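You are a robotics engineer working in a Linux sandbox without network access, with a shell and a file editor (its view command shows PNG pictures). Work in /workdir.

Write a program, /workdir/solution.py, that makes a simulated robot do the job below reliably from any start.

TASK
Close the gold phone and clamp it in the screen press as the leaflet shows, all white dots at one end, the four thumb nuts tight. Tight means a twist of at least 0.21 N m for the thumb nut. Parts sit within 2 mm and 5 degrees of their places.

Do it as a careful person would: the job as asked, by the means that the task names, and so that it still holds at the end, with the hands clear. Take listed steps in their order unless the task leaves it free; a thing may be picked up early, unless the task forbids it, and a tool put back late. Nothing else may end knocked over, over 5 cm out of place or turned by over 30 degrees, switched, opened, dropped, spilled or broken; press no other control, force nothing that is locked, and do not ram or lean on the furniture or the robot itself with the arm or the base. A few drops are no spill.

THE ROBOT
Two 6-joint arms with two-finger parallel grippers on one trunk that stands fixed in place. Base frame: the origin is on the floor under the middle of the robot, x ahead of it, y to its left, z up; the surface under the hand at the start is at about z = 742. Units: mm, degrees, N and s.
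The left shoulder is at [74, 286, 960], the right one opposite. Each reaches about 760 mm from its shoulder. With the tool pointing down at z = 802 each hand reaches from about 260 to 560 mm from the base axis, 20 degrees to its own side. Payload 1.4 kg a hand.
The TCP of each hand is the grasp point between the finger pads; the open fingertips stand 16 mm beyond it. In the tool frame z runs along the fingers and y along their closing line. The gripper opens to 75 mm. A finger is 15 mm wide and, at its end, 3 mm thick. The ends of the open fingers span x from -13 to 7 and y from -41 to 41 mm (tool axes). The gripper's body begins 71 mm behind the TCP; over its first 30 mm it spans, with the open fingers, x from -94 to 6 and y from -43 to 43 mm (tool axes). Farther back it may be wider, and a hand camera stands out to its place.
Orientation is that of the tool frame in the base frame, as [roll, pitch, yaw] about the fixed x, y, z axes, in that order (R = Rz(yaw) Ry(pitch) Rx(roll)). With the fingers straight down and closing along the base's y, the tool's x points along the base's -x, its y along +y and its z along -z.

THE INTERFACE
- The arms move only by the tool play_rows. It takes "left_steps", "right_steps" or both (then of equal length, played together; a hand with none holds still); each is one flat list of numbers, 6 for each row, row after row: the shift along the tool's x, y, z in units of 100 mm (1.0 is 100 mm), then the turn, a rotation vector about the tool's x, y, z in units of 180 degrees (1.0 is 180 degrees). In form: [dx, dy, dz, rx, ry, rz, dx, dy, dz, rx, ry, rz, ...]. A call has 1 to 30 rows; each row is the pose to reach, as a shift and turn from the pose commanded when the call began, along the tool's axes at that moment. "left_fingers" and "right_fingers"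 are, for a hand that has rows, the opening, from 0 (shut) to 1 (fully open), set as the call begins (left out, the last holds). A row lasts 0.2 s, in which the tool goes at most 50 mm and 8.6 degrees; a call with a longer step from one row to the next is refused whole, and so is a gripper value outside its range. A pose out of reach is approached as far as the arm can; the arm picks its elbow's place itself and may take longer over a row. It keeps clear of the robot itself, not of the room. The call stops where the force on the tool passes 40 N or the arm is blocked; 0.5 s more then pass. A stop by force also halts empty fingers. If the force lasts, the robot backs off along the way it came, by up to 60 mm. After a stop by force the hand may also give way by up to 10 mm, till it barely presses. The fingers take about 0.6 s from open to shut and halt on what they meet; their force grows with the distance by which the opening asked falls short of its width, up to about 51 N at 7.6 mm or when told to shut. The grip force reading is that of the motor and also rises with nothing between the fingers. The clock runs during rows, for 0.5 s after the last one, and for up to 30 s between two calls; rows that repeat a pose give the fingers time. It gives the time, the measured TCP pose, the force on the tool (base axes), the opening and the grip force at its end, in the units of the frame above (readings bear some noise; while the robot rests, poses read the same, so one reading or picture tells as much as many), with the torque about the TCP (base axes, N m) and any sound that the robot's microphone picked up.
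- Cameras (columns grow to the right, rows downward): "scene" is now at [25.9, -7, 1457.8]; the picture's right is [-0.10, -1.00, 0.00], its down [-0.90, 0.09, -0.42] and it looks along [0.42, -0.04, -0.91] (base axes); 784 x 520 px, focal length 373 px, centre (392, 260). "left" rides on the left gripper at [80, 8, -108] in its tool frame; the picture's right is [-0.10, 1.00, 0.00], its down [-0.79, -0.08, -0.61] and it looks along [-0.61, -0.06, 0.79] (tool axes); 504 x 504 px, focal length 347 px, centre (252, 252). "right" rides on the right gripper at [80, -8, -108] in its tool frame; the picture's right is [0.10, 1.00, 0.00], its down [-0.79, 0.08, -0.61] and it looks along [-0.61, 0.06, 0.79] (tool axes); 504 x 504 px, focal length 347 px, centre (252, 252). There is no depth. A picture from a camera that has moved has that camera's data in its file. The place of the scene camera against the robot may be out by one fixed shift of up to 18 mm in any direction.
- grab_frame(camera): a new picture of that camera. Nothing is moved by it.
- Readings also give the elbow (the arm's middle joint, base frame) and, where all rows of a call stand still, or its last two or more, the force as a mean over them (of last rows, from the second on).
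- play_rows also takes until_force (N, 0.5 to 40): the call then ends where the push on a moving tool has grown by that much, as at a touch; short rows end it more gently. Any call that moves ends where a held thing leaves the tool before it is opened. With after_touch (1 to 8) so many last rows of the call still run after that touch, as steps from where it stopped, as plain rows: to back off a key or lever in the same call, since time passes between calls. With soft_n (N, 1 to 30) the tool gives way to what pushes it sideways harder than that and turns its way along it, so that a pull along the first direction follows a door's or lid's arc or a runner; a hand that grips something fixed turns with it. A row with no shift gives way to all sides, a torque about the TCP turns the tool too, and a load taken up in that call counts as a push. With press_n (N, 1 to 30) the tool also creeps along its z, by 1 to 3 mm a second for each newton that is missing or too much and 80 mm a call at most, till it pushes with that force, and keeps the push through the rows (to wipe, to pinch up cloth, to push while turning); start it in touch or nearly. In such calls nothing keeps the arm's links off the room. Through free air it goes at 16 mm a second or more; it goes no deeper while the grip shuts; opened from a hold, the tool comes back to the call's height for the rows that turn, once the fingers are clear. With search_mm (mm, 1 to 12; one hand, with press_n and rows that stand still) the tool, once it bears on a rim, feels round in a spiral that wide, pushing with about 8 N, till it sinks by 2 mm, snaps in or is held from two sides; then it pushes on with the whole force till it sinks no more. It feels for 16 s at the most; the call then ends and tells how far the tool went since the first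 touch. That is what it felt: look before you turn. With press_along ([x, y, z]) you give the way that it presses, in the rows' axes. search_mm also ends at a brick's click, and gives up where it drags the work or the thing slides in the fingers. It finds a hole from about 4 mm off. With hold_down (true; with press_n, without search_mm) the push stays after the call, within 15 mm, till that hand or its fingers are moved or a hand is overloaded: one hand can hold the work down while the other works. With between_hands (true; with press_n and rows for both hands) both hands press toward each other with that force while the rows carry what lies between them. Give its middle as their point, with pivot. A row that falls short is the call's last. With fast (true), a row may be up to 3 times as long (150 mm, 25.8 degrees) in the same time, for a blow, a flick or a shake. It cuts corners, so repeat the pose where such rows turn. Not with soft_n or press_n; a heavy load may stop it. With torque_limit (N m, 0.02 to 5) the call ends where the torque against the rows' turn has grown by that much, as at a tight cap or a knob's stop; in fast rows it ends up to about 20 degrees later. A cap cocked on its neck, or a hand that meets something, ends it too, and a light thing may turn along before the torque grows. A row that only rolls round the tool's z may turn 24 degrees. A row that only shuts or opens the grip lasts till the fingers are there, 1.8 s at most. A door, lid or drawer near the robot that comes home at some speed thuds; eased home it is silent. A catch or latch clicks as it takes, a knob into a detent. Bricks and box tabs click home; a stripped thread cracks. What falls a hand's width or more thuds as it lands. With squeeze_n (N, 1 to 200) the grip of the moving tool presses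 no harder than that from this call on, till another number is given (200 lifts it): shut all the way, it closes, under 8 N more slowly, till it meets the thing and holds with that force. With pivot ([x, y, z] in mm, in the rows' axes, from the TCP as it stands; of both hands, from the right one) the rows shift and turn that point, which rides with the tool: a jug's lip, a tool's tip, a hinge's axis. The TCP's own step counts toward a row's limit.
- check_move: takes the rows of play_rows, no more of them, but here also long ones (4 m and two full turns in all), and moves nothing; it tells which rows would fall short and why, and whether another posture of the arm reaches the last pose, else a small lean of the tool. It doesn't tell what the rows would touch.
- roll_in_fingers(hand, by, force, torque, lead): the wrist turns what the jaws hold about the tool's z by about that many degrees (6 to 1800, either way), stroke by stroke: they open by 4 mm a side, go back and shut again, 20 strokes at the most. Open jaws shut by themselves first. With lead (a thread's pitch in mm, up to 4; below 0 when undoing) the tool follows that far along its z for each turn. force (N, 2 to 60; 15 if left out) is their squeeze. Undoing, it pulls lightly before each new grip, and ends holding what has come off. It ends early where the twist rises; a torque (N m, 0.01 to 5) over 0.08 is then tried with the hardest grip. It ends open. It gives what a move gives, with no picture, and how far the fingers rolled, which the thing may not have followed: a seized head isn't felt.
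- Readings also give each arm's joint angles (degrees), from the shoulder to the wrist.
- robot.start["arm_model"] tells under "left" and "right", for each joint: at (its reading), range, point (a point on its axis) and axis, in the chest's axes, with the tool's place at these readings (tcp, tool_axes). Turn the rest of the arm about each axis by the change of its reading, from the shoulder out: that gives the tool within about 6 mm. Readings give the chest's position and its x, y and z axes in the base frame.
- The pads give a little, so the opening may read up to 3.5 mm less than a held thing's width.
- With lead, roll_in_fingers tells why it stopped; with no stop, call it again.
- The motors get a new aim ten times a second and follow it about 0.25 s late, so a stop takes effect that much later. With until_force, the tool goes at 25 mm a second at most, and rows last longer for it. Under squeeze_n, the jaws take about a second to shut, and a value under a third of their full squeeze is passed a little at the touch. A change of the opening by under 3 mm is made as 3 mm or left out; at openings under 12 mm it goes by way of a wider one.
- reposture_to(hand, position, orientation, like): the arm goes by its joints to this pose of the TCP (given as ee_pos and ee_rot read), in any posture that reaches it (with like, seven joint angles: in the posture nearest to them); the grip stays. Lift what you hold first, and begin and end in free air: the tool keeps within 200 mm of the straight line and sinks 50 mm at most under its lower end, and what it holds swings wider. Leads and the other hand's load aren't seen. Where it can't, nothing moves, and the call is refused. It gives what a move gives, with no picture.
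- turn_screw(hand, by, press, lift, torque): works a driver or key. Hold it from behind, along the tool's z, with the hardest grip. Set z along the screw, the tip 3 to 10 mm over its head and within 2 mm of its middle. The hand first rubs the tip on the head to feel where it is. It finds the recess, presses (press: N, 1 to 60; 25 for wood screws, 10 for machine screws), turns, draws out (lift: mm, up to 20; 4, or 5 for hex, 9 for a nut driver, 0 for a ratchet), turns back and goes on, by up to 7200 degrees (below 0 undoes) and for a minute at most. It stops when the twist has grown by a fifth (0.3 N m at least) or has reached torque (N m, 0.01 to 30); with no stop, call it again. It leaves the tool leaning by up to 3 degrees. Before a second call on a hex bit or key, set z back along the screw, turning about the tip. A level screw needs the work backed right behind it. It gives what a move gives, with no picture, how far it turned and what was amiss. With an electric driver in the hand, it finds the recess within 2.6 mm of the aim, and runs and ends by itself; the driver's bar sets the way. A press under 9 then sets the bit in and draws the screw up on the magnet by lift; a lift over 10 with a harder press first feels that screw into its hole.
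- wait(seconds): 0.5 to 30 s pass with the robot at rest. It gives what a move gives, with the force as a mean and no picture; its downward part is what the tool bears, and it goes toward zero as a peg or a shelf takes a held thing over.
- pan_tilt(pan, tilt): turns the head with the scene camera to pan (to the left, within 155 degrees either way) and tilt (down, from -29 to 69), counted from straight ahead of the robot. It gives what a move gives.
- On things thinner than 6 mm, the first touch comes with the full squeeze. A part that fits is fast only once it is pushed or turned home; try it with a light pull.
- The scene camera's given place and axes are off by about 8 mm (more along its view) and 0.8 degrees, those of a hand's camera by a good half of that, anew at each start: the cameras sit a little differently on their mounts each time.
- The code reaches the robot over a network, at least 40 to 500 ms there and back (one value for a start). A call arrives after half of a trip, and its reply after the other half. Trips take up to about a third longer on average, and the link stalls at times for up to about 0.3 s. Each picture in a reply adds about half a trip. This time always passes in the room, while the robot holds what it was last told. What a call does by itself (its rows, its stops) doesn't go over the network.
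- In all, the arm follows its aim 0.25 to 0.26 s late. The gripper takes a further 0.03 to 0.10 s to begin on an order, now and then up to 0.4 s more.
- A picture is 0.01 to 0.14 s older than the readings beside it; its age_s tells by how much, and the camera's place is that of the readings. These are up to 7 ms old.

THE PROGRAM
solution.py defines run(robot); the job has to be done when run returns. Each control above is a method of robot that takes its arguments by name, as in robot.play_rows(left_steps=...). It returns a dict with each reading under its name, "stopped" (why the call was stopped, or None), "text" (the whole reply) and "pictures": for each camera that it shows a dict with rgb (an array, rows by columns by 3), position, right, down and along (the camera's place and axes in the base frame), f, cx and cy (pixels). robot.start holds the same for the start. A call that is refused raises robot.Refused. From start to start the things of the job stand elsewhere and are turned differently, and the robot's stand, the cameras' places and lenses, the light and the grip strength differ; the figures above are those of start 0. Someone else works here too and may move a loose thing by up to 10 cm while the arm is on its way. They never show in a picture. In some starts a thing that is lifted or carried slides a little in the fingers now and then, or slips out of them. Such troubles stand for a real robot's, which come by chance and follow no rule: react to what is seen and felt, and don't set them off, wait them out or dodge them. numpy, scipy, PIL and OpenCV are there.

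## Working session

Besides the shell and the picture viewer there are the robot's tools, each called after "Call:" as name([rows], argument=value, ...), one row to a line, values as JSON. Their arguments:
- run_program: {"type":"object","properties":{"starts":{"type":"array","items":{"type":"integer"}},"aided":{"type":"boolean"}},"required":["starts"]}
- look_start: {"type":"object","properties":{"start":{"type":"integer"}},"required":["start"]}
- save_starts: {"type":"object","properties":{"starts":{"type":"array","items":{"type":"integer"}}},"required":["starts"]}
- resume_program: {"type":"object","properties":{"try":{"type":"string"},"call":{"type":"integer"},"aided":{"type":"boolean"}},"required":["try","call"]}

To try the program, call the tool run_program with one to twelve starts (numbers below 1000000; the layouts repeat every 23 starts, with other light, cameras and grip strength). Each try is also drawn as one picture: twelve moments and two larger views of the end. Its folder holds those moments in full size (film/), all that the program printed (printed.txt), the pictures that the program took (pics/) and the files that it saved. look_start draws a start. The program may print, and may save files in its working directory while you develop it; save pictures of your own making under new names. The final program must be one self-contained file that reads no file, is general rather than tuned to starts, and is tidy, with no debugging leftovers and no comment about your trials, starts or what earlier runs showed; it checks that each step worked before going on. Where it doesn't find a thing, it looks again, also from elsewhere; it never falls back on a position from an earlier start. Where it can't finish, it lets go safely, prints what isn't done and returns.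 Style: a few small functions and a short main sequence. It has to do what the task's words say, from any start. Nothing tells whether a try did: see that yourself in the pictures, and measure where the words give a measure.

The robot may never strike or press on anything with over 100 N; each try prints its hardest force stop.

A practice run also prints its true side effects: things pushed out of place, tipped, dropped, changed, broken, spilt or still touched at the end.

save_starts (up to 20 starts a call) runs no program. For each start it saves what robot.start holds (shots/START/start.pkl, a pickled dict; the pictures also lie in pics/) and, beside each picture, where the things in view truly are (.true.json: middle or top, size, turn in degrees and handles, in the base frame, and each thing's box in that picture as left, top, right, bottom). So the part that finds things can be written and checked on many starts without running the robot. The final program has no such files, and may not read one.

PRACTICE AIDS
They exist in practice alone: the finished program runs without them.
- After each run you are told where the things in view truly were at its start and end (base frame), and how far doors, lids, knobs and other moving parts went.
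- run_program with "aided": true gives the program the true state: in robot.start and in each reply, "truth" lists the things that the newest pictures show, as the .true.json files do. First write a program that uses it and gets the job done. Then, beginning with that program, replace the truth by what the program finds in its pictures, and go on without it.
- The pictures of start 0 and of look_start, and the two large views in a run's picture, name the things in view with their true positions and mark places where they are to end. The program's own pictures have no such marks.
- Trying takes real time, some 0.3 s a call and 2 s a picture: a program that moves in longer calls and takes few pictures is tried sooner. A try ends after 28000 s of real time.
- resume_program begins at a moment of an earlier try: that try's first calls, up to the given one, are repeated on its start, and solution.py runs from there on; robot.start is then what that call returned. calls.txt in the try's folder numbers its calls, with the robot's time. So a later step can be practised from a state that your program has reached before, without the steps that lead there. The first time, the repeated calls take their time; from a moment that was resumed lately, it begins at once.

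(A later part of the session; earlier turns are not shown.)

```bash
cd /workdir; cat runs/014*/log.txt
```

```text
[9 19s] a 27 [-2.94 -0.44 -8.68 -0.53 -1.49 -0.23] 5 [3.  0.7 1.  0.7 0.6 0.4] z 8.68
[25 39s] a 35 [-2.57 -1.37 -8.75 -0.35 -1.53 -0.08] 13 [2.9 1.2 0.8 0.9 1.2 0.8 0.8 0.7 1.5 1.6 0.4 0.7 0.6 0.1] z 8.75
[31 48s] a 43 [-1.73 -0.48 -6.74 -0.29 -1.21 -0.03] 4 [1.8 1.8 1.9 0.7 0.2] z 6.74
[36 57s] a 53 [-0.55 -0.71  5.06  0.07  0.19  0.07] 3 [0.9 1.2 1.1 0.3] z 5.06
[46 71s] a 62 [-0.97 -0.2  -0.33  0.09 -0.34 -0.01] 8 [1.  1.1 0.9 0.9 0.8 0.8 0.8 0.6 0.1] z 1.57
[51 79s] a 71 [-0.78  0.46  4.96  0.31  0.23 -0.13] 3 [0.9 1.2 0.5 0.1] z 4.96
[67 100s] a 81 [-0.01 -0.49  4.73  0.06  0.11  0.02] 13 [0.5 0.9 0.4 0.8 0.5 0.9 0.4 0.6 0.6 0.6 1.  1.  1.  1.2] z 4.73
[83 128s] b 27 [-2.28 -1.71 -5.98 -0.42 -1.01 -0.06] 13 [2.9 1.8 2.7 4.  3.5 4.2 3.6 2.3 2.5 2.9 3.2 0.7 2.4 3.7] z 10.82
[99 155s] b 35 [-2.98 -1.38 -6.45 -0.2  -1.2  -0.23] 13 [3.3 2.1 0.6 1.2 2.5 3.  3.4 0.7 1.2 0.5 1.7 0.8 1.1 1.1] z 6.45
[110 176s] b 43 [-3.08  0.3  -7.14  0.05 -1.3  -0.24] 9 [3.1 2.5 1.2 0.6 0.8 1.1 1.2 1.3 1.2 0.4] z 7.14
[125 202s] b 53 [-0.88 -0.28  1.56  0.05 -0.19 -0.1 ] 13 [0.9 1.2 0.6 0.5 0.8 0.9 0.9 0.7 1.7 0.6 1.5 0.5 0.5 0.3] z 3.94
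[134 218s] b 62 [-0.72 -0.75  6.97  0.05  0.16 -0.01] 7 [1.  1.5 0.9 0.9 0.5 0.5 0.4 0.3] z 6.97
[150 246s] b 71 [-1.1  -0.66  5.46  0.24  0.12 -0.05] 13 [1.3 1.1 0.5 0.6 0.4 0.4 0.6 0.4 2.7 2.3 0.9 1.  0.8 0.6] z 5.46
[166 274s] b 81 [-0.26 -1.49  4.13  0.16  0.24 -0.04] 13 [1.5 0.9 1.1 1.1 0.9 0.9 0.9 0.3 0.5 0.7 0.6 0.7 0.7 0.6] z 4.13
[182 290s] c 27 [-2.95 -1.16 -8.48 -0.52 -1.41 -0.11] 13 [3.2 2.9 1.  1.1 1.2 1.2 1.2 1.7 0.7 0.6 2.8 1.7 0.4 0.5] z 8.48
[193 302s] c 35 [-2.45 -2.59 -6.85 -0.23 -0.99 -0.29] 9 [3.6 2.1 2.4 0.7 0.7 0.4 0.3 0.3 0.4 0.4] z 6.85
[209 319s] c 43 [-2.63 -0.2  -8.04 -0.02 -1.4  -0.15] 13 [2.6 1.8 1.7 0.8 0.3 0.3 0.5 1.7 1.7 1.6 0.7 0.7 1.1 1.2] z 8.04
[225 335s] c 53 [ 0.09 -1.57  7.06  0.17  0.29  0.09] 13 [1.6 2.2 1.3 1.2 1.2 1.  0.9 0.6 1.  1.7 1.8 1.8 1.1 0.2] z 7.06
[241 351s] c 62 [-1.68 -1.42 -3.53 -0.15 -0.82 -0.2 ] 13 [2.2 1.6 1.6 1.2 0.4 0.3 0.3 0.3 0.2 1.  1.1 1.1 1.1 0.9] z 3.63
[247 358s] c 71 [-0.07 -1.01  6.36  0.04  0.32 -0.03] 4 [1.  0.2 0.5 0.2 0.2] z 6.36
[255 368s] c 81 [-0.16 -1.47  5.63  0.46  0.22 -0.26] 6 [1.5 0.5 0.6 0.7 0.7 0.4 0.2] z 5.63
```

```bash
cd /workdir && ls && ls s runs && wc -l s/*.py && cat s/a_geometry.py s/b_shapes.py s/c_belief.py
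```

```text
G.json
ba.py
ba0.pkl
build.py
d2.py
dev.py
devhead.py
ed.py
geo.py
mont.py
pics
runs
s
shots
solution.py
src
start0
sv.py
t1.py
t2.py
t3.py
t4.py
t5.py
t6.py
t7.py
t8.py
tab.py
x1.py
x2.py
runs:
002_start1
004_start0
005_start0
006_start0
007_start0
008_start3
009_start0
009_start3
009_start5
010_start3
011_start3
012_start3
013_start3
014_start3

s:
a_geometry.py
b_shapes.py
c_belief.py
d_vision.py
e_arm.py
f_bench.py
g_plan.py
h_skills.py
  107 s/a_geometry.py
  111 s/b_shapes.py
   66 s/c_belief.py
  234 s/d_vision.py
  103 s/e_arm.py
   83 s/f_bench.py
  101 s/g_plan.py
   64 s/h_skills.py
  869 total
"""Closes the gold phone and clamps it in the screen press.

Shape models are matched to the pictures. One Kalman filter holds the places of the parts and the errors of
the arms and cameras, so that every picture improves both. Units: mm, degrees, N and N m.
"""
import itertools

import cv2
import numpy as np
from numpy.linalg import inv, norm
from scipy import fft
from scipy.linalg import block_diag
from scipy.ndimage import gaussian_filter1d, maximum_filter, maximum_filter1d
from scipy.spatial import ConvexHull
from scipy.spatial.transform import Rotation

X, Y, Z = 0, 1, 2
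SURFACE = 742.0


class Trouble(Exception):
    """A step did not work out."""


# ---------------------------------------------------------------- poses, singly or in stacks

def shift(x=0.0, y=0.0, z=0.0):
    place = np.stack(np.broadcast_arrays(x, y, z), -1)
    pose = np.zeros(place.shape[:-1] + (4, 4)) + np.eye(4)
    pose[..., :3, 3] = place
    return pose


def turn(axis, degrees):
    angle, i, j = np.radians(degrees), (axis + 1) % 3, (axis + 2) % 3
    pose = np.zeros(angle.shape + (4, 4)) + np.eye(4)
    pose[..., i, i] = pose[..., j, j] = np.cos(angle)
    pose[..., j, i], pose[..., i, j] = np.sin(angle), -np.sin(angle)
    return pose


def apply(pose, points):
    place = pose[:3, 3] if pose.ndim == 2 else pose[..., None, :3, 3]
    return np.asarray(points, float) @ pose[..., :3, :3].swapaxes(-1, -2) + place


def to_twist(pose):
    return np.r_[pose[:3, 3], np.degrees(Rotation.from_matrix(pose[:3, :3]).as_rotvec())]


def from_axes(axes, place):
    pose = shift(*place)
    pose[:3, :3] = axes
    return pose


def from_twist(twist):
    return from_axes(cv2.Rodrigues(np.radians(twist[3:]))[0], twist[:3])


def heading(pose):
    return np.degrees(np.arctan2(pose[1, 0], pose[0, 0]))


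def tilt(pose):
    return np.degrees(np.arccos(min(1.0, pose[2, 2])))


def levelled(pose, height):
    return shift(*pose[:2, 3], height) @ turn(Z, heading(pose))


def combinations(*choices):
    return np.array(list(itertools.product(*choices)), float).T


# ---------------------------------------------------------------- arm kinematics

SHOULDER = {"left": (60.0, 300.0, 960.0), "right": (60.0, -300.0, 960.0)}
CRANK, UPPER_ARM, FOREARM, WRIST, TOOL = 20.0, 264.0, 252.24, 74.0, (44.0, 0.0, 166.3)
AXES = (Z, Y, Y, Y, X, Z)
JOINT_LOW = np.array([-135.0, -80.0, 11.0, -70.0, -84.0, -115.0])
JOINT_HIGH = np.array([135.0, 112.0, 155.0, 98.0, 84.0, 115.0])


def link_steps(side, joints):
    """The steps from frame to frame: shoulder, six joints, tool."""
    offsets = ((0, 0, 0), (CRANK, 0, 0), (0, 0, UPPER_ARM), (0, 0, FOREARM), (0, 0, WRIST), (0, 0, 0))
    moving = [shift(*offsets[k]) @ turn(AXES[k], joints[..., k]) for k in range(6)]
    return [shift(*SHOULDER[side]), *moving, shift(*TOOL)]


def tool_pose(side, joints):
    return list(itertools.accumulate(link_steps(side, joints), np.matmul))[-1]


def joints_for(side, pose):
    """Joint angles for a tool pose; the elbow is straight where the arm is too short."""
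    x, y, z = np.moveaxis(pose[..., :3, 3] - pose[..., :3, :3] @ TOOL - SHOULDER[side], -1, 0)
    bearing = np.arctan2(y, x)
    hand = turn(Z, -np.degrees(bearing)) @ pose
    pitch = np.arctan2(hand[..., 0, 2], hand[..., 2, 2]) % (2 * np.pi)
    out, up = np.hypot(x, y) - CRANK - WRIST * np.sin(pitch), z - WRIST * np.cos(pitch)
    bend = np.arccos(np.clip((out ** 2 + up ** 2 - UPPER_ARM ** 2 - FOREARM ** 2) / (2 * UPPER_ARM * FOREARM), -1, 1))
    rise = np.arctan2(out, up) - np.arctan2(FOREARM * np.sin(bend), UPPER_ARM + FOREARM * np.cos(bend))
    swing, roll = -np.arcsin(np.clip(hand[..., 1, 2], -1, 1)), np.arctan2(hand[..., 1, 0], hand[..., 1, 1])
    return np.degrees(np.stack([bearing, rise, bend, pitch - rise - bend, swing, roll], -1))


# ---------------------------------------------------------------- shapes

class Solid:
    """A convex body of one colour. Upright faces are darker by `shade`; `trust` weighs its edges."""

    def __init__(self, corners, colour, shade=0.65, trust=1.0):
        self.corners, self.trust = np.array(corners, float), trust
        hull = ConvexHull(self.corners)
        self.planes, face = np.unique(hull.equations.round(6) + 0.0, axis=0, return_inverse=True)
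        face, normals = face.ravel(), self.planes[:, :3]
        self.colours = np.outer(shade + (1 - shade) * np.abs(normals[:, 2]), colour)
        self.edges = [(*self.corners[np.delete(hull.simplices[i], k)], normals[face[i]], normals[face[j]])
                      for i, near in enumerate(hull.neighbors) for k, j in enumerate(near) if face[i] < face[j]]

    def samples(self, spacing):
        """Rows of point, edge direction, the two face normals and weight."""
        printed = np.ptp(self.corners[:, 2]) < 0.25
        for a, b, one, other in self.edges:
            length = norm(b - a)
            if self.trust and length > 0.3 and not (printed and max(one[2], other[2]) < 0.9):
                count, weight = max(1, round(length / spacing)), self.trust * min(1, length / spacing)
                for k in range(count):
                    yield [*(a + (b - a) * (k + 0.5) / count), *((b - a) / length), *one, *other, weight]


class Shape:
    """Solids that move as one; the first is the main body."""

    def __init__(self, spacing, *solids):
        self.solids = solids
        self.samples = np.array([row for solid in solids for row in solid.samples(spacing)]).reshape(-1, 13)
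        self.half, self.face = solids[0].corners.max(0)[:2], solids[0].corners[:, 2].max()


def prism(outline, low, high, colour, **look):
    return Solid([(x, y, z) for x, y in outline for z in (low, high)], colour, **look)


def box(x0, x1, y0, y1):
    return np.array([(x0, y0), (x1, y0), (x1, y1), (x0, y1)], float)


def disc(x, y, radius):
    angle = np.radians(np.arange(0, 360, 30))
    return np.stack([x + radius * np.cos(angle), y + radius * np.sin(angle)], 1)


def rounded(length, width, radius):
    angle = np.radians([90 * corner + 30 * k for corner in range(4) for k in range(4)])
    middles = np.repeat(CORNERS, 4, 0) * (np.array([length, width]) / 2 - radius)
    return middles + radius * np.stack([np.cos(angle), np.sin(angle)], 1)


def rim(outer, inner, low, high, colour, **look):
    return [prism([outer[k - 1], outer[k], inner[k], inner[k - 1]], low, high, colour, **look)
            for k in range(len(outer))]


def corner_guides(middle, half, leg, thick, low, high):
    x, y = half
    legs = box(x, x + thick, y - leg, y + thick), box(x - leg, x, y, y + thick)
    return [prism(one * corner + middle, low, high, BLACK, shade=0.9) for corner in CORNERS for one in legs]


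def finger(side):
    tip = [(x, y, 16) for x in (7, -5) for y in (0, 2)]
    knee = [(6.5, 0, -11), (6.5, 7.3, -11), (-25, 0.8, -11), (-25, 7, -11)]
    root = [(6.5, 3, -61), (6.5, 24, -61), (6.5, 24, -52), (-70, 3, -45), (-70, 24, -45), (-70, 3, -61)]
    return Shape(1.5, Solid(np.array(tip + knee) * (1, side, 1), CHARCOAL, shade=1),
                 Solid(np.array(knee + root) * (1, side, 1), CHARCOAL, shade=1, trust=0.3))


BLACK, CHARCOAL, WHITE, STEEL = (30, 30, 30), (45, 45, 45), (220, 218, 210), (170, 170, 170)
CORNERS = np.array([(1, 1), (-1, 1), (-1, -1), (1, -1)])
STUDS, STUD_TOP, GUIDE_TOP = CORNERS * (72.3, 45.1), 55.0, 23.0
BOARD_POCKET, BATTERY_POCKET = (-39.1, -3.2), (20.1, 0.0)
SHAPES = {
    "mat": Shape(10, prism(box(-175, 175, -277.5, 277.5), -2, 0, (105, 105, 105), shade=0.8, trust=0.3),
                 prism(box(-205, 440, -308, 295), -30, -2, WHITE, trust=0)),
    "base": Shape(3, prism(rounded(180, 122, 7.4), 0, 15, (165, 55, 50)),
                  prism(disc(-79.3, 0, 7.4), 15, 15.2, WHITE),
                  *corner_guides((0, 0), (63.3, 30.1), 16.2, 3.2, 15, GUIDE_TOP),
                  *[prism(disc(*stud, 4), 15, 36, (140, 90, 85), shade=0.8, trust=0) for stud in STUDS],
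                  *[prism(disc(*stud, 4), 36, STUD_TOP, STEEL, shade=0.8, trust=0.6) for stud in STUDS]),
    "plate": Shape(3, prism(box(-84, 84, -56, 56), 0, 5, (190, 190, 195), shade=0.55),
                   prism(disc(0, 0, 13.6), 5, 28, CHARCOAL),
                   *[prism(disc(*stud, 4.85), 5, 5.1, CHARCOAL) for stud in STUDS]),
    "pad": Shape(2.5, prism(rounded(123.8, 57.7, 6.4), 0, 5, (235, 95, 45), shade=0.75)),
    "screen": Shape(2.5, prism(rounded(124, 58, 7), 0, 3, (42, 42, 42), shade=0.9),
                    prism(disc(-56, 17.8, 3.3), 3, 3.1, WHITE),
                    prism(box(-57, -55.1, -4.5, 4.5), 3, 3.1, (120, 120, 120))),
    "phone": Shape(2.5, prism(rounded(123.5, 57.5, 7), 1, 1.1, (150, 125, 85), trust=0),
                   *rim(rounded(124, 58, 7), rounded(120.8, 54.8, 5.4), 1, 7, (200, 170, 115), shade=0.42, trust=0.6),
                   prism(rounded(116, 50, 3), 1.1, 1.2, (85, 85, 87), trust=0.3),
                   prism(disc(-52.1, 21.9, 3), 1.2, 1.4, WHITE),
                   *corner_guides(BOARD_POCKET, (15.6, 18.5), 7, 1.6, 1.2, 1.9),
                   *corner_guides(BATTERY_POCKET, (34.6, 17.5), 10, 1.6, 1.2, 1.9)),
    "battery": Shape(2, prism(box(-33.5, 33.5, -16.9, 16.9), 0, 4, (175, 175, 178)),
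                     prism(box(20.8, 29.4, -14.9, 14.9), 4, 4.1, (60, 120, 205)),
                     prism(box(-33.5, -28.6, -16.9, 16.9), 4, 4.1, (205, 135, 55))),
    "nut": Shape(1.5, prism(disc(0, 0, 14.1), 5, 15, (170, 130, 55), shade=0.6),
                 prism(disc(0, 0, 4), 15, 15.1, (30, 22, 10))),
    "board": Shape(1.5, prism(box(-14.6, 14.6, -17.8, 17.8), 0, 2.2, (35, 85, 50)),
                   prism(box(-12.9, 5.2, -16.3, 16.3), 2.2, 4, (140, 140, 138)),
                   prism(box(8.3, 13.8, -7.1, 7.1), 2.2, 2.7, (200, 110, 45))),
}
FINGERS = {side: finger(side) for side in (1, -1)}
PALM = Shape(1, prism(box(-94, 9, -90, 90), -100, -55, CHARCOAL, trust=0))
DECK = Shape(1, prism(box(-200, 178, -455, 455), 870, 895, CHARCOAL, trust=0))


# ---------------------------------------------------------------- belief

class Node:
    """A frame that hangs on a parent frame; `error` is what the pictures have taught about it."""

    def __init__(self, belief, parent, local, sigma, shape=None, kind="robot"):
        self.belief, self.shape, self.kind = belief, shape, kind
        self.rows = slice(len(belief.cov), len(belief.cov) + 6)
        belief.nodes.append(self)
        belief.cov = np.pad(belief.cov, (0, 6))
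        self.seen = self.match = 0.0
        self.hang(parent, local, sigma)

    @property
    def pose(self):
        own = self.local @ self.error
        return self.parent.pose @ own if self.parent else own

    def hang(self, parent, local, sigma):
        self.parent, self.local, self.error = parent, local, np.eye(4)
        self.forget(1.0, sigma)

    def hand_over(self, parent, sigma):
        self.hang(parent, inv(parent.pose) @ self.pose, sigma)

    def forget(self, share, sigma):
        """Lets a share of what was learnt fade back to zero, give or take `sigma`."""
        kept = np.sqrt(1 - share)
        self.error = from_twist(kept * to_twist(self.error))
        self.belief.cov[self.rows] *= kept
        self.belief.cov[:, self.rows] *= kept
        self.doubt(np.sqrt(share) * np.array(sigma))

    def doubt(self, sigma):
        self.belief.cov[self.rows, self.rows] += np.diag(np.square(sigma))

    def jacobian(self, frame):
        """How all errors move this node, as a twist in `frame`."""
        result, back, node = np.zeros((6, len(self.belief.cov))), inv(frame), self
        while node:
            pose = back @ node.pose
            result[:, node.rows] = np.kron(np.eye(2), pose[:3, :3])
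            result[:3, node.rows][:, 3:] = np.radians(np.cross(pose[:3, 3], pose[:3, :3].T).T)
            node = node.parent
        return result


class Belief:
    """All frames and the joint covariance of their errors."""

    def __init__(self):
        self.nodes, self.cov = [], np.zeros((0, 0))

    def save(self):
        return self.cov.copy(), [(node.parent, node.local, node.error) for node in self.nodes]

    def restore(self, saved):
        self.cov = saved[0].copy()
        for node, state in zip(self.nodes, saved[1]):
            node.parent, node.local, node.error = state

    def nudge(self, change):
        for node in self.nodes:
            node.error = node.error @ from_twist(change[node.rows])
```

```bash
cd /workdir && cat s/d_vision.py s/e_arm.py
```

```text
# ---------------------------------------------------------------- matching shapes to a picture

CHANNELS = np.float32([[0.3, 0.5, 0.2], [1.0, -1.0, 0.0], [0.5, 0.5, -1.0]])
WIDE = ((4, 16), (2, 6), (1, 4), (1, 3))
NEAR = ((2, 9), (1, 4), (1, 3))
FINE = ((1, 6), (1, 3))
GOOD_MATCH = 0.45


class View:
    """A picture, in brightness and two colour differences, and the node of its camera."""

    def __init__(self, picture, camera):
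        rgb = picture["rgb"].astype(np.float32)
        self.camera, self.focal = camera, picture["f"]
        self.centre, self.size = np.array([picture["cx"], picture["cy"]]) - 0.5, np.array(rgb.shape[1::-1])
        self.rgb = rgb  #DEV
        some = rgb[::6, ::6].reshape(-1, 3) + 1
        tint = some / some.mean(1, keepdims=True)
        grey = np.median(tint[np.ptp(tint, axis=1) <= max(0.35, np.ptp(tint, axis=1).min())], 0)
        image = rgb / grey @ CHANNELS.T
        self.levels = {step: cv2.GaussianBlur(image, (0, 0), blur) for step, blur in ((1, 0.6), (2, 1.6), (4, 3.4))}

    def project(self, points):
        local = apply(inv(self.camera.pose), points)
        return local[..., :2] / np.maximum(local[..., 2:], 1e-3) * self.focal + self.centre, local[..., 2]

    def inside(self, pixels, border=0):
        return ((pixels > border) & (pixels < self.size - 1 - border)).all(-1)

    def sample(self, pixels, step=1):
        u, v = np.moveaxis(np.clip(pixels, -1e4, 1e4).astype(np.float32), -1, 0)
        return cv2.remap(self.levels[step], u, v, cv2.INTER_LINEAR, borderMode=cv2.BORDER_REPLICATE)

    def cast(self, things, pixels):
        """Colour, depth and index of the thing that each pixel should show."""
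        rays = np.c_[(pixels.reshape(-1, 2) - self.centre) / self.focal, np.ones(pixels.size // 2)]
        u, v = rays[:, 0].copy(), rays[:, 1].copy()
        colour, depth, owner = np.full(rays.shape, 150.0), np.full(len(rays), np.inf), np.full(len(rays), -1)
        camera = self.camera.pose
        for index, thing in enumerate(things):
            eye = inv(thing.pose) @ camera
            back = inv(eye)
            for solid in thing.shape.solids:
                corners = apply(back, solid.corners)
                at = corners[:, :2] / np.maximum(corners[:, 2:], 1e-3)
                low, high = (at.min(0), at.max(0)) if corners[:, 2].min() > 1 else ((-9, -9), (9, 9))
                near = np.flatnonzero((u >= low[0]) & (u <= high[0]) & (v >= low[1]) & (v <= high[1]))
                if not len(near) or corners[:, 2].max() < 1:
                    continue
                slope = rays[near] @ (solid.planes[:, :3] @ eye[:3, :3]).T + 1e-12
                reach = -(solid.planes @ eye[:, 3]) / slope
                entry = np.where(slope < 0, reach, -np.inf)
                first = entry.max(1)
                hit = (first < np.where(slope > 0, reach, np.inf).min(1)) & (first > 0) & (first < depth[near])
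                near = near[hit]
                colour[near], depth[near], owner[near] = solid.colours[entry[hit].argmax(1)], first[hit], index
        shape = pixels.shape[:-1]
        return (colour @ CHANNELS.T).reshape(*shape, 3), depth.reshape(shape), owner.reshape(shape)


class Edges:
    """The edge points that a view should show, and how well the picture matches at offsets across each."""

    def __init__(self, view, things, wanted, step, reach):
        self.step, self.offsets = step, np.arange(-2 * reach, 2 * reach + 1) * step / 2
        self.gather(view, wanted)
        self.keep(view.inside(self.pixels, 3 * step) & (self.depth > 20))
        self.keep(view.cast(things, self.pixels)[1] > self.depth - 0.3)
        self.expect(view, things, wanted)
        if len(self.owner):
            self.compare(view, reach)

    def keep(self, mask):
        for name in ("owner", "weight", "pixels", "depth", "normal", "jacobian"):
            setattr(self, name, getattr(self, name)[mask])

    def gather(self, view, wanted):
        columns = [self.outline(view, thing) for thing in wanted]
        self.owner = np.repeat(np.arange(len(wanted)), [len(column[0]) for column in columns])
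        *plain, blocks = zip(*columns)
        self.pixels, self.depth, self.normal, self.weight = map(np.concatenate, plain)
        self.jacobian = block_diag(*blocks)

    def outline(self, view, thing):
        """Pixel, depth, normal, weight and shift per twist for a thing's silhouette and sharp edges."""
        pose, rows = inv(view.camera.pose) @ thing.pose, thing.shape.samples
        sight = inv(pose)[:3, 3] - rows[:, :3]
        one, other = (sight * rows[:, 6:9]).sum(1) > 0, (sight * rows[:, 9:12]).sum(1) > 0
        rows = rows[(one != other) | (one & ((rows[:, 6:9] * rows[:, 9:12]).sum(1) < 0.5))][::self.step]
        local, direction = apply(pose, rows[:, :3]), rows[:, 3:6] @ pose[:3, :3].T
        depth = np.maximum(local[:, 2:], 1)
        flat = local[:, :2] / depth
        along = direction[:, :2] - flat * direction[:, 2:]
        length = norm(along, axis=1) + 1e-9
        normal = along[:, ::-1] * (1, -1) / length[:, None]
        pull = np.c_[normal, -(flat * normal).sum(1)] * view.focal / depth @ pose[:3, :3]
        weight = rows[:, 12] * np.minimum(1, length * np.minimum(1, view.focal / depth[:, 0]))
        jacobian = np.c_[pull, np.radians(np.cross(rows[:, :3], pull))]
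        return flat * view.focal + view.centre, depth[:, 0], normal, weight, jacobian

    def expect(self, view, things, wanted):
        across = np.arange(-9.5, 10) * self.step / 2
        colour, _, owner = view.cast(things, self.pixels[:, None] + across[:, None] * self.normal[:, None])
        slope = np.diff(colour, axis=1)
        contrast = norm(slope[:, 9], axis=1)
        masks = [index for index, thing in enumerate(things) if thing.kind == "robot" and thing not in wanted]
        good = (contrast > 12) & ~np.isin(owner, masks).any(1)
        self.weight = self.weight * np.minimum(1, contrast / 70) ** 2
        self.keep(good)
        self.pattern = gaussian_filter1d(slope[good], 2.2, axis=1, mode="constant")[:, 3:-3]

    def compare(self, view, reach):
        across = np.arange(-2 * reach - 6.5, 2 * reach + 7) * self.step / 2
        line = self.pixels[:, None] + across[:, None] * self.normal[:, None]
        along = (self.normal[:, ::-1] * (1, -1))[:, None] * self.step
        slope = np.diff(sum(view.sample(line + k * along, self.step) for k in (-1.3, 0, 1.3)) / 3, axis=1)
        window = np.exp(-0.5 * (np.arange(-6, 7) / 4.0) ** 2)
        slide = np.lib.stride_tricks.sliding_window_view
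        cross = np.einsum("nsck,nkc->ns", slide(slope, 13, axis=1), self.pattern * window[:, None])
        own = ((self.pattern ** 2).sum(2) @ window)[:, None]
        self.score = cross / np.sqrt(own * (slide((slope ** 2).sum(2), 13, axis=1) @ window + 0.06 * own + 4))

    def rough(self, prior):
        """The offsets, within a few sigma of the prior, that lay the most edges on good matches."""
        rng = np.random.default_rng(0)
        pick = rng.permutation(len(self.owner))[:350]
        modes, sizes, _ = np.linalg.svd(self.jacobian @ np.linalg.cholesky(prior), full_matrices=False)
        modes = (modes * sizes)[:, :10]
        count = modes.shape[1]
        mean, spread = np.zeros(count), np.eye(count)
        for width in (9, 7, 5, 5, 3, 1):
            table = np.pad(maximum_filter1d(np.clip(self.score[pick], 0, 1) ** 3, width, axis=1), ((0, 0), (1, 1)))
            tries = np.vstack([mean, rng.multivariate_normal(mean, spread, 1200)])
            cell = np.clip((tries @ modes[pick].T - self.offsets[0]) * 2 / self.step + 1.5, 0, table.shape[1] - 1)
            gain = table[np.arange(len(pick)), cell.astype(int)] @ self.weight[pick] / self.weight[pick].sum()
            best = tries[np.argsort(0.003 * (tries ** 2).sum(1) - gain)[:50]]
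            mean, spread = best[:4].mean(0), np.cov(best.T) + 1e-5 * np.eye(count)
        return modes @ best[0]

    def nearest(self, expected, width):
        """Offset and quality of the best match near the expected offset of each edge."""
        score, rows = self.score, np.arange(len(self.score))
        peak = (score[:, 1:-1] >= score[:, :-2]) & (score[:, 1:-1] > score[:, 2:])
        distance = (self.offsets[1:-1] - expected[:, None]) / width
        k = (np.clip(score[:, 1:-1], 0, 1) ** 2 * peak / (1 + distance ** 2)).argmax(1) + 1
        a, b, c = score[rows, k - 1], score[rows, k], score[rows, k + 1]
        fraction = np.clip(0.5 * (a - c) / np.minimum(a - 2 * b + c, -1e-9), -0.5, 0.5)
        return self.offsets[k] + fraction * self.step / 2, np.clip((b - 0.4) / 0.35, 0, 1) * peak[rows, k - 1]

    def fit(self, prior, moved, expected, weight):
        """Robust least squares. Gives the gain, the pull on the prior and how well each edge matches."""
        for width in np.array([2.0, 1.4, 1.0, 0.7, 0.7]) * self.step:
            offset, quality = self.nearest(expected, 1.5 * width)
            trust = weight * quality / (1 + ((offset - expected) / width) ** 2) ** 2 / self.step ** 2
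            information = self.jacobian.T @ (self.jacobian * trust[:, None])
            damping = inv(np.eye(len(prior)) + information @ prior)
            pull = damping @ (self.jacobian.T @ (trust * offset) + information @ moved)
            expected = self.jacobian @ (prior @ pull - moved)
        return damping @ information, pull, quality * (np.abs(offset - expected) < 1.3 * self.step)


def align(view, things, wanted, schedule):
    """Updates the belief so that the edges of `wanted` fit the picture, and notes how well each one does."""
    belief = view.camera.belief
    total, counted, learnt = np.zeros(len(belief.cov)), np.ones(len(wanted)), 0.0
    jitter = np.diag(np.tile(np.square([0.15, 0.15, 0.3, 0.3, 0.3, 0.15]), len(wanted)))
    for thing in wanted:
        thing.seen = thing.match = 0.0
    for step, reach in schedule:
        edges = Edges(view, things, wanted, step, reach)
        if len(edges.owner) < 10:
            continue
        relative = np.vstack([thing.jacobian(thing.pose) - view.camera.jacobian(thing.pose) for thing in wanted])
        lever = belief.cov @ relative.T
        prior = relative @ lever + jitter
        expected = edges.rough(prior) if (step, reach) == schedule[0] else np.zeros(len(edges.owner))
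        gain, pull, good = edges.fit(prior, relative @ total, expected, edges.weight * counted[edges.owner])
        belief.nudge(lever @ pull - total)
        total, learnt = lever @ pull, lever @ gain @ lever.T
        for index, thing in enumerate(wanted):
            weight = edges.weight * (edges.owner == index)
            thing.seen, thing.match = weight.sum(), weight @ good / (weight.sum() + 1e-9)
            counted[index] = step > 1 or (thing.match > 0.3 and thing.seen > 5)
    belief.cov = belief.cov - learnt
    belief.cov = (belief.cov + belief.cov.T) / 2


# ---------------------------------------------------------------- finding shapes in a picture

def features(image):
    """Colour slopes and hue, scaled so that faint and strong ones count almost alike."""
    image = cv2.GaussianBlur(np.float32(image), (0, 0), 0.9)
    slopes = np.dstack([cv2.Sobel(image, -1, 1, 0), cv2.Sobel(image, -1, 0, 1)])
    hue = image[..., 1:] / (image[..., :1] + 20)
    return (slopes / np.sqrt((slopes ** 2).sum(2, keepdims=True) + 40 ** 2),
            hue / np.sqrt((hue ** 2).sum(2, keepdims=True) + 0.25 ** 2))


def ground_pixels(view, middle, cells, cell):
    span = np.arange(-cells, cells + 1) * cell
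    return view.project(middle + np.dstack([*np.meshgrid(span, span), np.zeros((len(span), len(span)))]))[0]


def likely_poses(view, thing, ground, others, radius, count):
    """Likeness and pose where the picture, seen from above, looks most like a thing, within `radius` of it."""
    start, shape = thing.pose[:3, 3], thing.shape
    cell = max(1.0, norm(shape.half) / 45, radius / 220)
    middle, small, large = start + (0, 0, shape.face), int(norm(shape.half) / cell) + 5, int(radius / cell)
    pixels, patch = ground_pixels(view, middle, large + small, cell), ground_pixels(view, middle, small, cell)
    free = view.inside(pixels, 2) & (view.cast(others, pixels)[2] < 0)
    free = cv2.erode(np.float32(free), np.ones((3, 3)))[..., None]
    slopes, hue = features(view.sample(pixels))
    size = [fft.next_fast_len(len(pixels), True)] * 2
    spectrum = fft.rfft2(np.dstack([slopes, hue, (hue ** 2).sum(2), np.ones_like(free)]) * free, size, (0, 1))
    headings = np.arange(0, 360, 360 if thing.kind == "nut" else 4 if small > 30 else 8)
    scores = []
    for angle in headings:
        thing.local = inv(thing.parent.pose) @ shift(*start) @ turn(Z, angle)
        colour, _, owner = view.cast([thing, *ground], patch)
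        slopes, hue = features(colour)
        body = np.float32(owner == 0)
        slopes *= cv2.dilate(body, np.ones((5, 5)))[..., None]
        body = 0.3 * body[..., None] / (body.sum() + 1)
        kernel = np.dstack([slopes / ((slopes ** 2).sum() + 1), 2 * hue * body, -body, -(hue ** 2 * body).sum(2)])
        product = (spectrum * fft.rfft2(kernel, size, (0, 1)).conj()).sum(2)
        scores.append(fft.irfft2(product, size)[:2 * large + 1, :2 * large + 1])
    scores = np.array(scores)
    peaks = np.argwhere(scores == maximum_filter(scores, (min(7, len(headings)), 9, 9), mode="wrap"))
    peaks = peaks[np.argsort(-scores[tuple(peaks.T)])[:count]]
    return [(scores[k, y, x], shift(*(start + cell * np.array([x - large, y - large, 0]))) @ turn(Z, headings[k]))
            for k, y, x in peaks]


# ---------------------------------------------------------------- arms

FRICTION = np.array([0.28, 1.0, 0.6, 0.7, 0.62, 0.5])
JOINT_SIGMAS = (1.0, 1.5, 2.0, 3.5, 3.5, 3.5)
SLACK = (0.6, 0.6, 0.6, 0.15, 0.15, 0.15)
PARKED = {"left": (35.0, -16.0, 104.0, 92.0, 0.0, 0.0), "right": (30.0, -35.0, 111.0, 96.0, 0.0, 0.0)}
FULL_OPENING = 75.0


def camera_pose(picture):
    u, _, v = np.linalg.svd(np.stack([picture["right"], picture["down"], picture["along"]], 1))
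    return from_axes(u @ v, picture["position"])


class Arm:
    """One arm: its readings, its learnt errors and its basic moves."""

    def __init__(self, robot, side, room):
        self.robot, self.side, self.links = robot, side, []
        joint_sigmas = [(0.3, 0.3, 0.3, *(0.1 + sigma * np.eye(3)[axis])) for axis, sigma in zip(AXES, JOINT_SIGMAS)]
        for sigma in ((6, 6, 6, 0.7, 0.7, 0.7), *joint_sigmas, SLACK):
            self.links.append(Node(room.belief, (self.links or [room])[-1], np.eye(4), sigma))
        self.tool = self.links[-1]
        self.tool.shape = PALM
        self.fingers = [Node(room.belief, self.tool, np.eye(4), (0.1, 0.15, 0.1, 0.1, 0.1, 0.1), FINGERS[way])
                        for way in (1, -1)]
        self.read(robot.start)
        mount = inv(self.measured) @ camera_pose(robot.start["pictures"][side])
        self.camera = Node(room.belief, self.tool, mount, (3, 3, 5, 0.4, 0.4, 0.4))
        self.command, self.pictured = self.measured, self.joints

    def read(self, reply):
        axes = Rotation.from_euler("xyz", reply[self.side + "_ee_rot"], degrees=True).as_matrix()
        self.measured = from_axes(axes, reply[self.side + "_ee_pos"])
        self.joints = joints_for(self.side, self.measured)
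        self.opening = reply[self.side + "_gripper_width"]
        self.twist = reply[self.side + "_torque"][2]
        for link, step in zip(self.links, link_steps(self.side, self.joints)):
            link.local = step
        for node, way in zip(self.fingers, (1, -1)):
            node.local = shift(y=way * self.opening / 2)

    @property
    def aim(self):
        return joints_for(self.side, self.command)

    def frames(self, joints):
        """Where the links truly are at these joint readings."""
        steps = [step @ link.error for step, link in zip(link_steps(self.side, joints), self.links)]
        return list(itertools.accumulate(steps, np.matmul))

    def solve(self, poses, rounds=6):
        """The joint readings at which the tool is truly at these poses."""
        offsets = np.array([to_twist(link.error)[3 + axis] for link, axis in zip(self.links[1:], AXES)])
        nominal = poses
        for _ in range(rounds):
            joints = joints_for(self.side, nominal)
            nominal = tool_pose(self.side, joints) @ inv(self.frames(joints - offsets)[-1]) @ poses
        return joints_for(self.side, nominal) - offsets

    def play(self, path, **options):
        """Plays joint angles as rows. Tells why it stopped early, if it did."""
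        poses = tool_pose(self.side, np.clip(path, JOINT_LOW - (2, 2, 6, 2, 2, 2), JOINT_HIGH + 2))
        for first in range(0, len(poses), 30):
            part = poses[first:first + 30]
            rows = np.array([to_twist(step) for step in inv(self.command) @ part]) / np.repeat((100, 180), 3)
            reply = self.robot.play_rows(**{self.side + "_steps": rows.ravel().tolist()}, **options)
            self.read(reply)
            self.command = part[-1]
            if reply["stopped"] or "out of reach" in reply["text"]:
                self.command = self.measured
                return reply["stopped"] or "out of reach"
        return None

    def spaced(self, waypoints, pace, swing=7.5):
        """Fills in joint angles so that the tool goes at most `pace` mm and `swing` degrees a row."""
        path = []
        for a, b in zip(waypoints, waypoints[1:]):
            poses = tool_pose(self.side, np.linspace(a, b, 5))
            steps = 4 * np.array([to_twist(step) for step in inv(poses[:-1]) @ poses[1:]])
            count = int(max(norm(steps[:, :3], axis=1).max() / pace, norm(steps[:, 3:], axis=1).max() / swing)) + 1
            path += list(np.linspace(a, b, count + 1)[1:])

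    def follow(self, waypoints, pace=35.0):
        """Moves through joint angles, aiming ahead of each joint by as much as its friction holds it back."""
        path = self.spaced([self.joints, *waypoints], pace)
        ahead = path + FRICTION * np.clip(np.diff([self.joints, *path], axis=0) / 0.1, -1, 1)
        stop = self.play(self.spaced([self.aim, *ahead, ahead[-1], path[-1]], 48, 8.4))
        if stop:
            raise Trouble(f"the {self.side} arm was stopped: {stop}")

    def settle(self, joints):
        """Shakes the joints about an aim, less and less, so that friction leaves them right on it."""
        sway = np.r_[np.geomspace(2.6, 0.7, 13) * (-1.0) ** np.arange(13), 0]
        self.play(self.spaced([self.aim, *(joints + np.outer(sway, FRICTION * (1, 1, -1, 1, 1, 1)))], 49, 8.5))
        rest = to_twist(inv(self.command) @ self.measured)
        self.command = self.command @ from_twist(rest * (1.0 if norm(rest[:3]) > 2.5 else 0.3))

    def grip(self, opening, squeeze=20.0):
        self.play([self.aim], squeeze_n=squeeze, **{self.side + "_fingers": min(1.0, opening / FULL_OPENING)})
```

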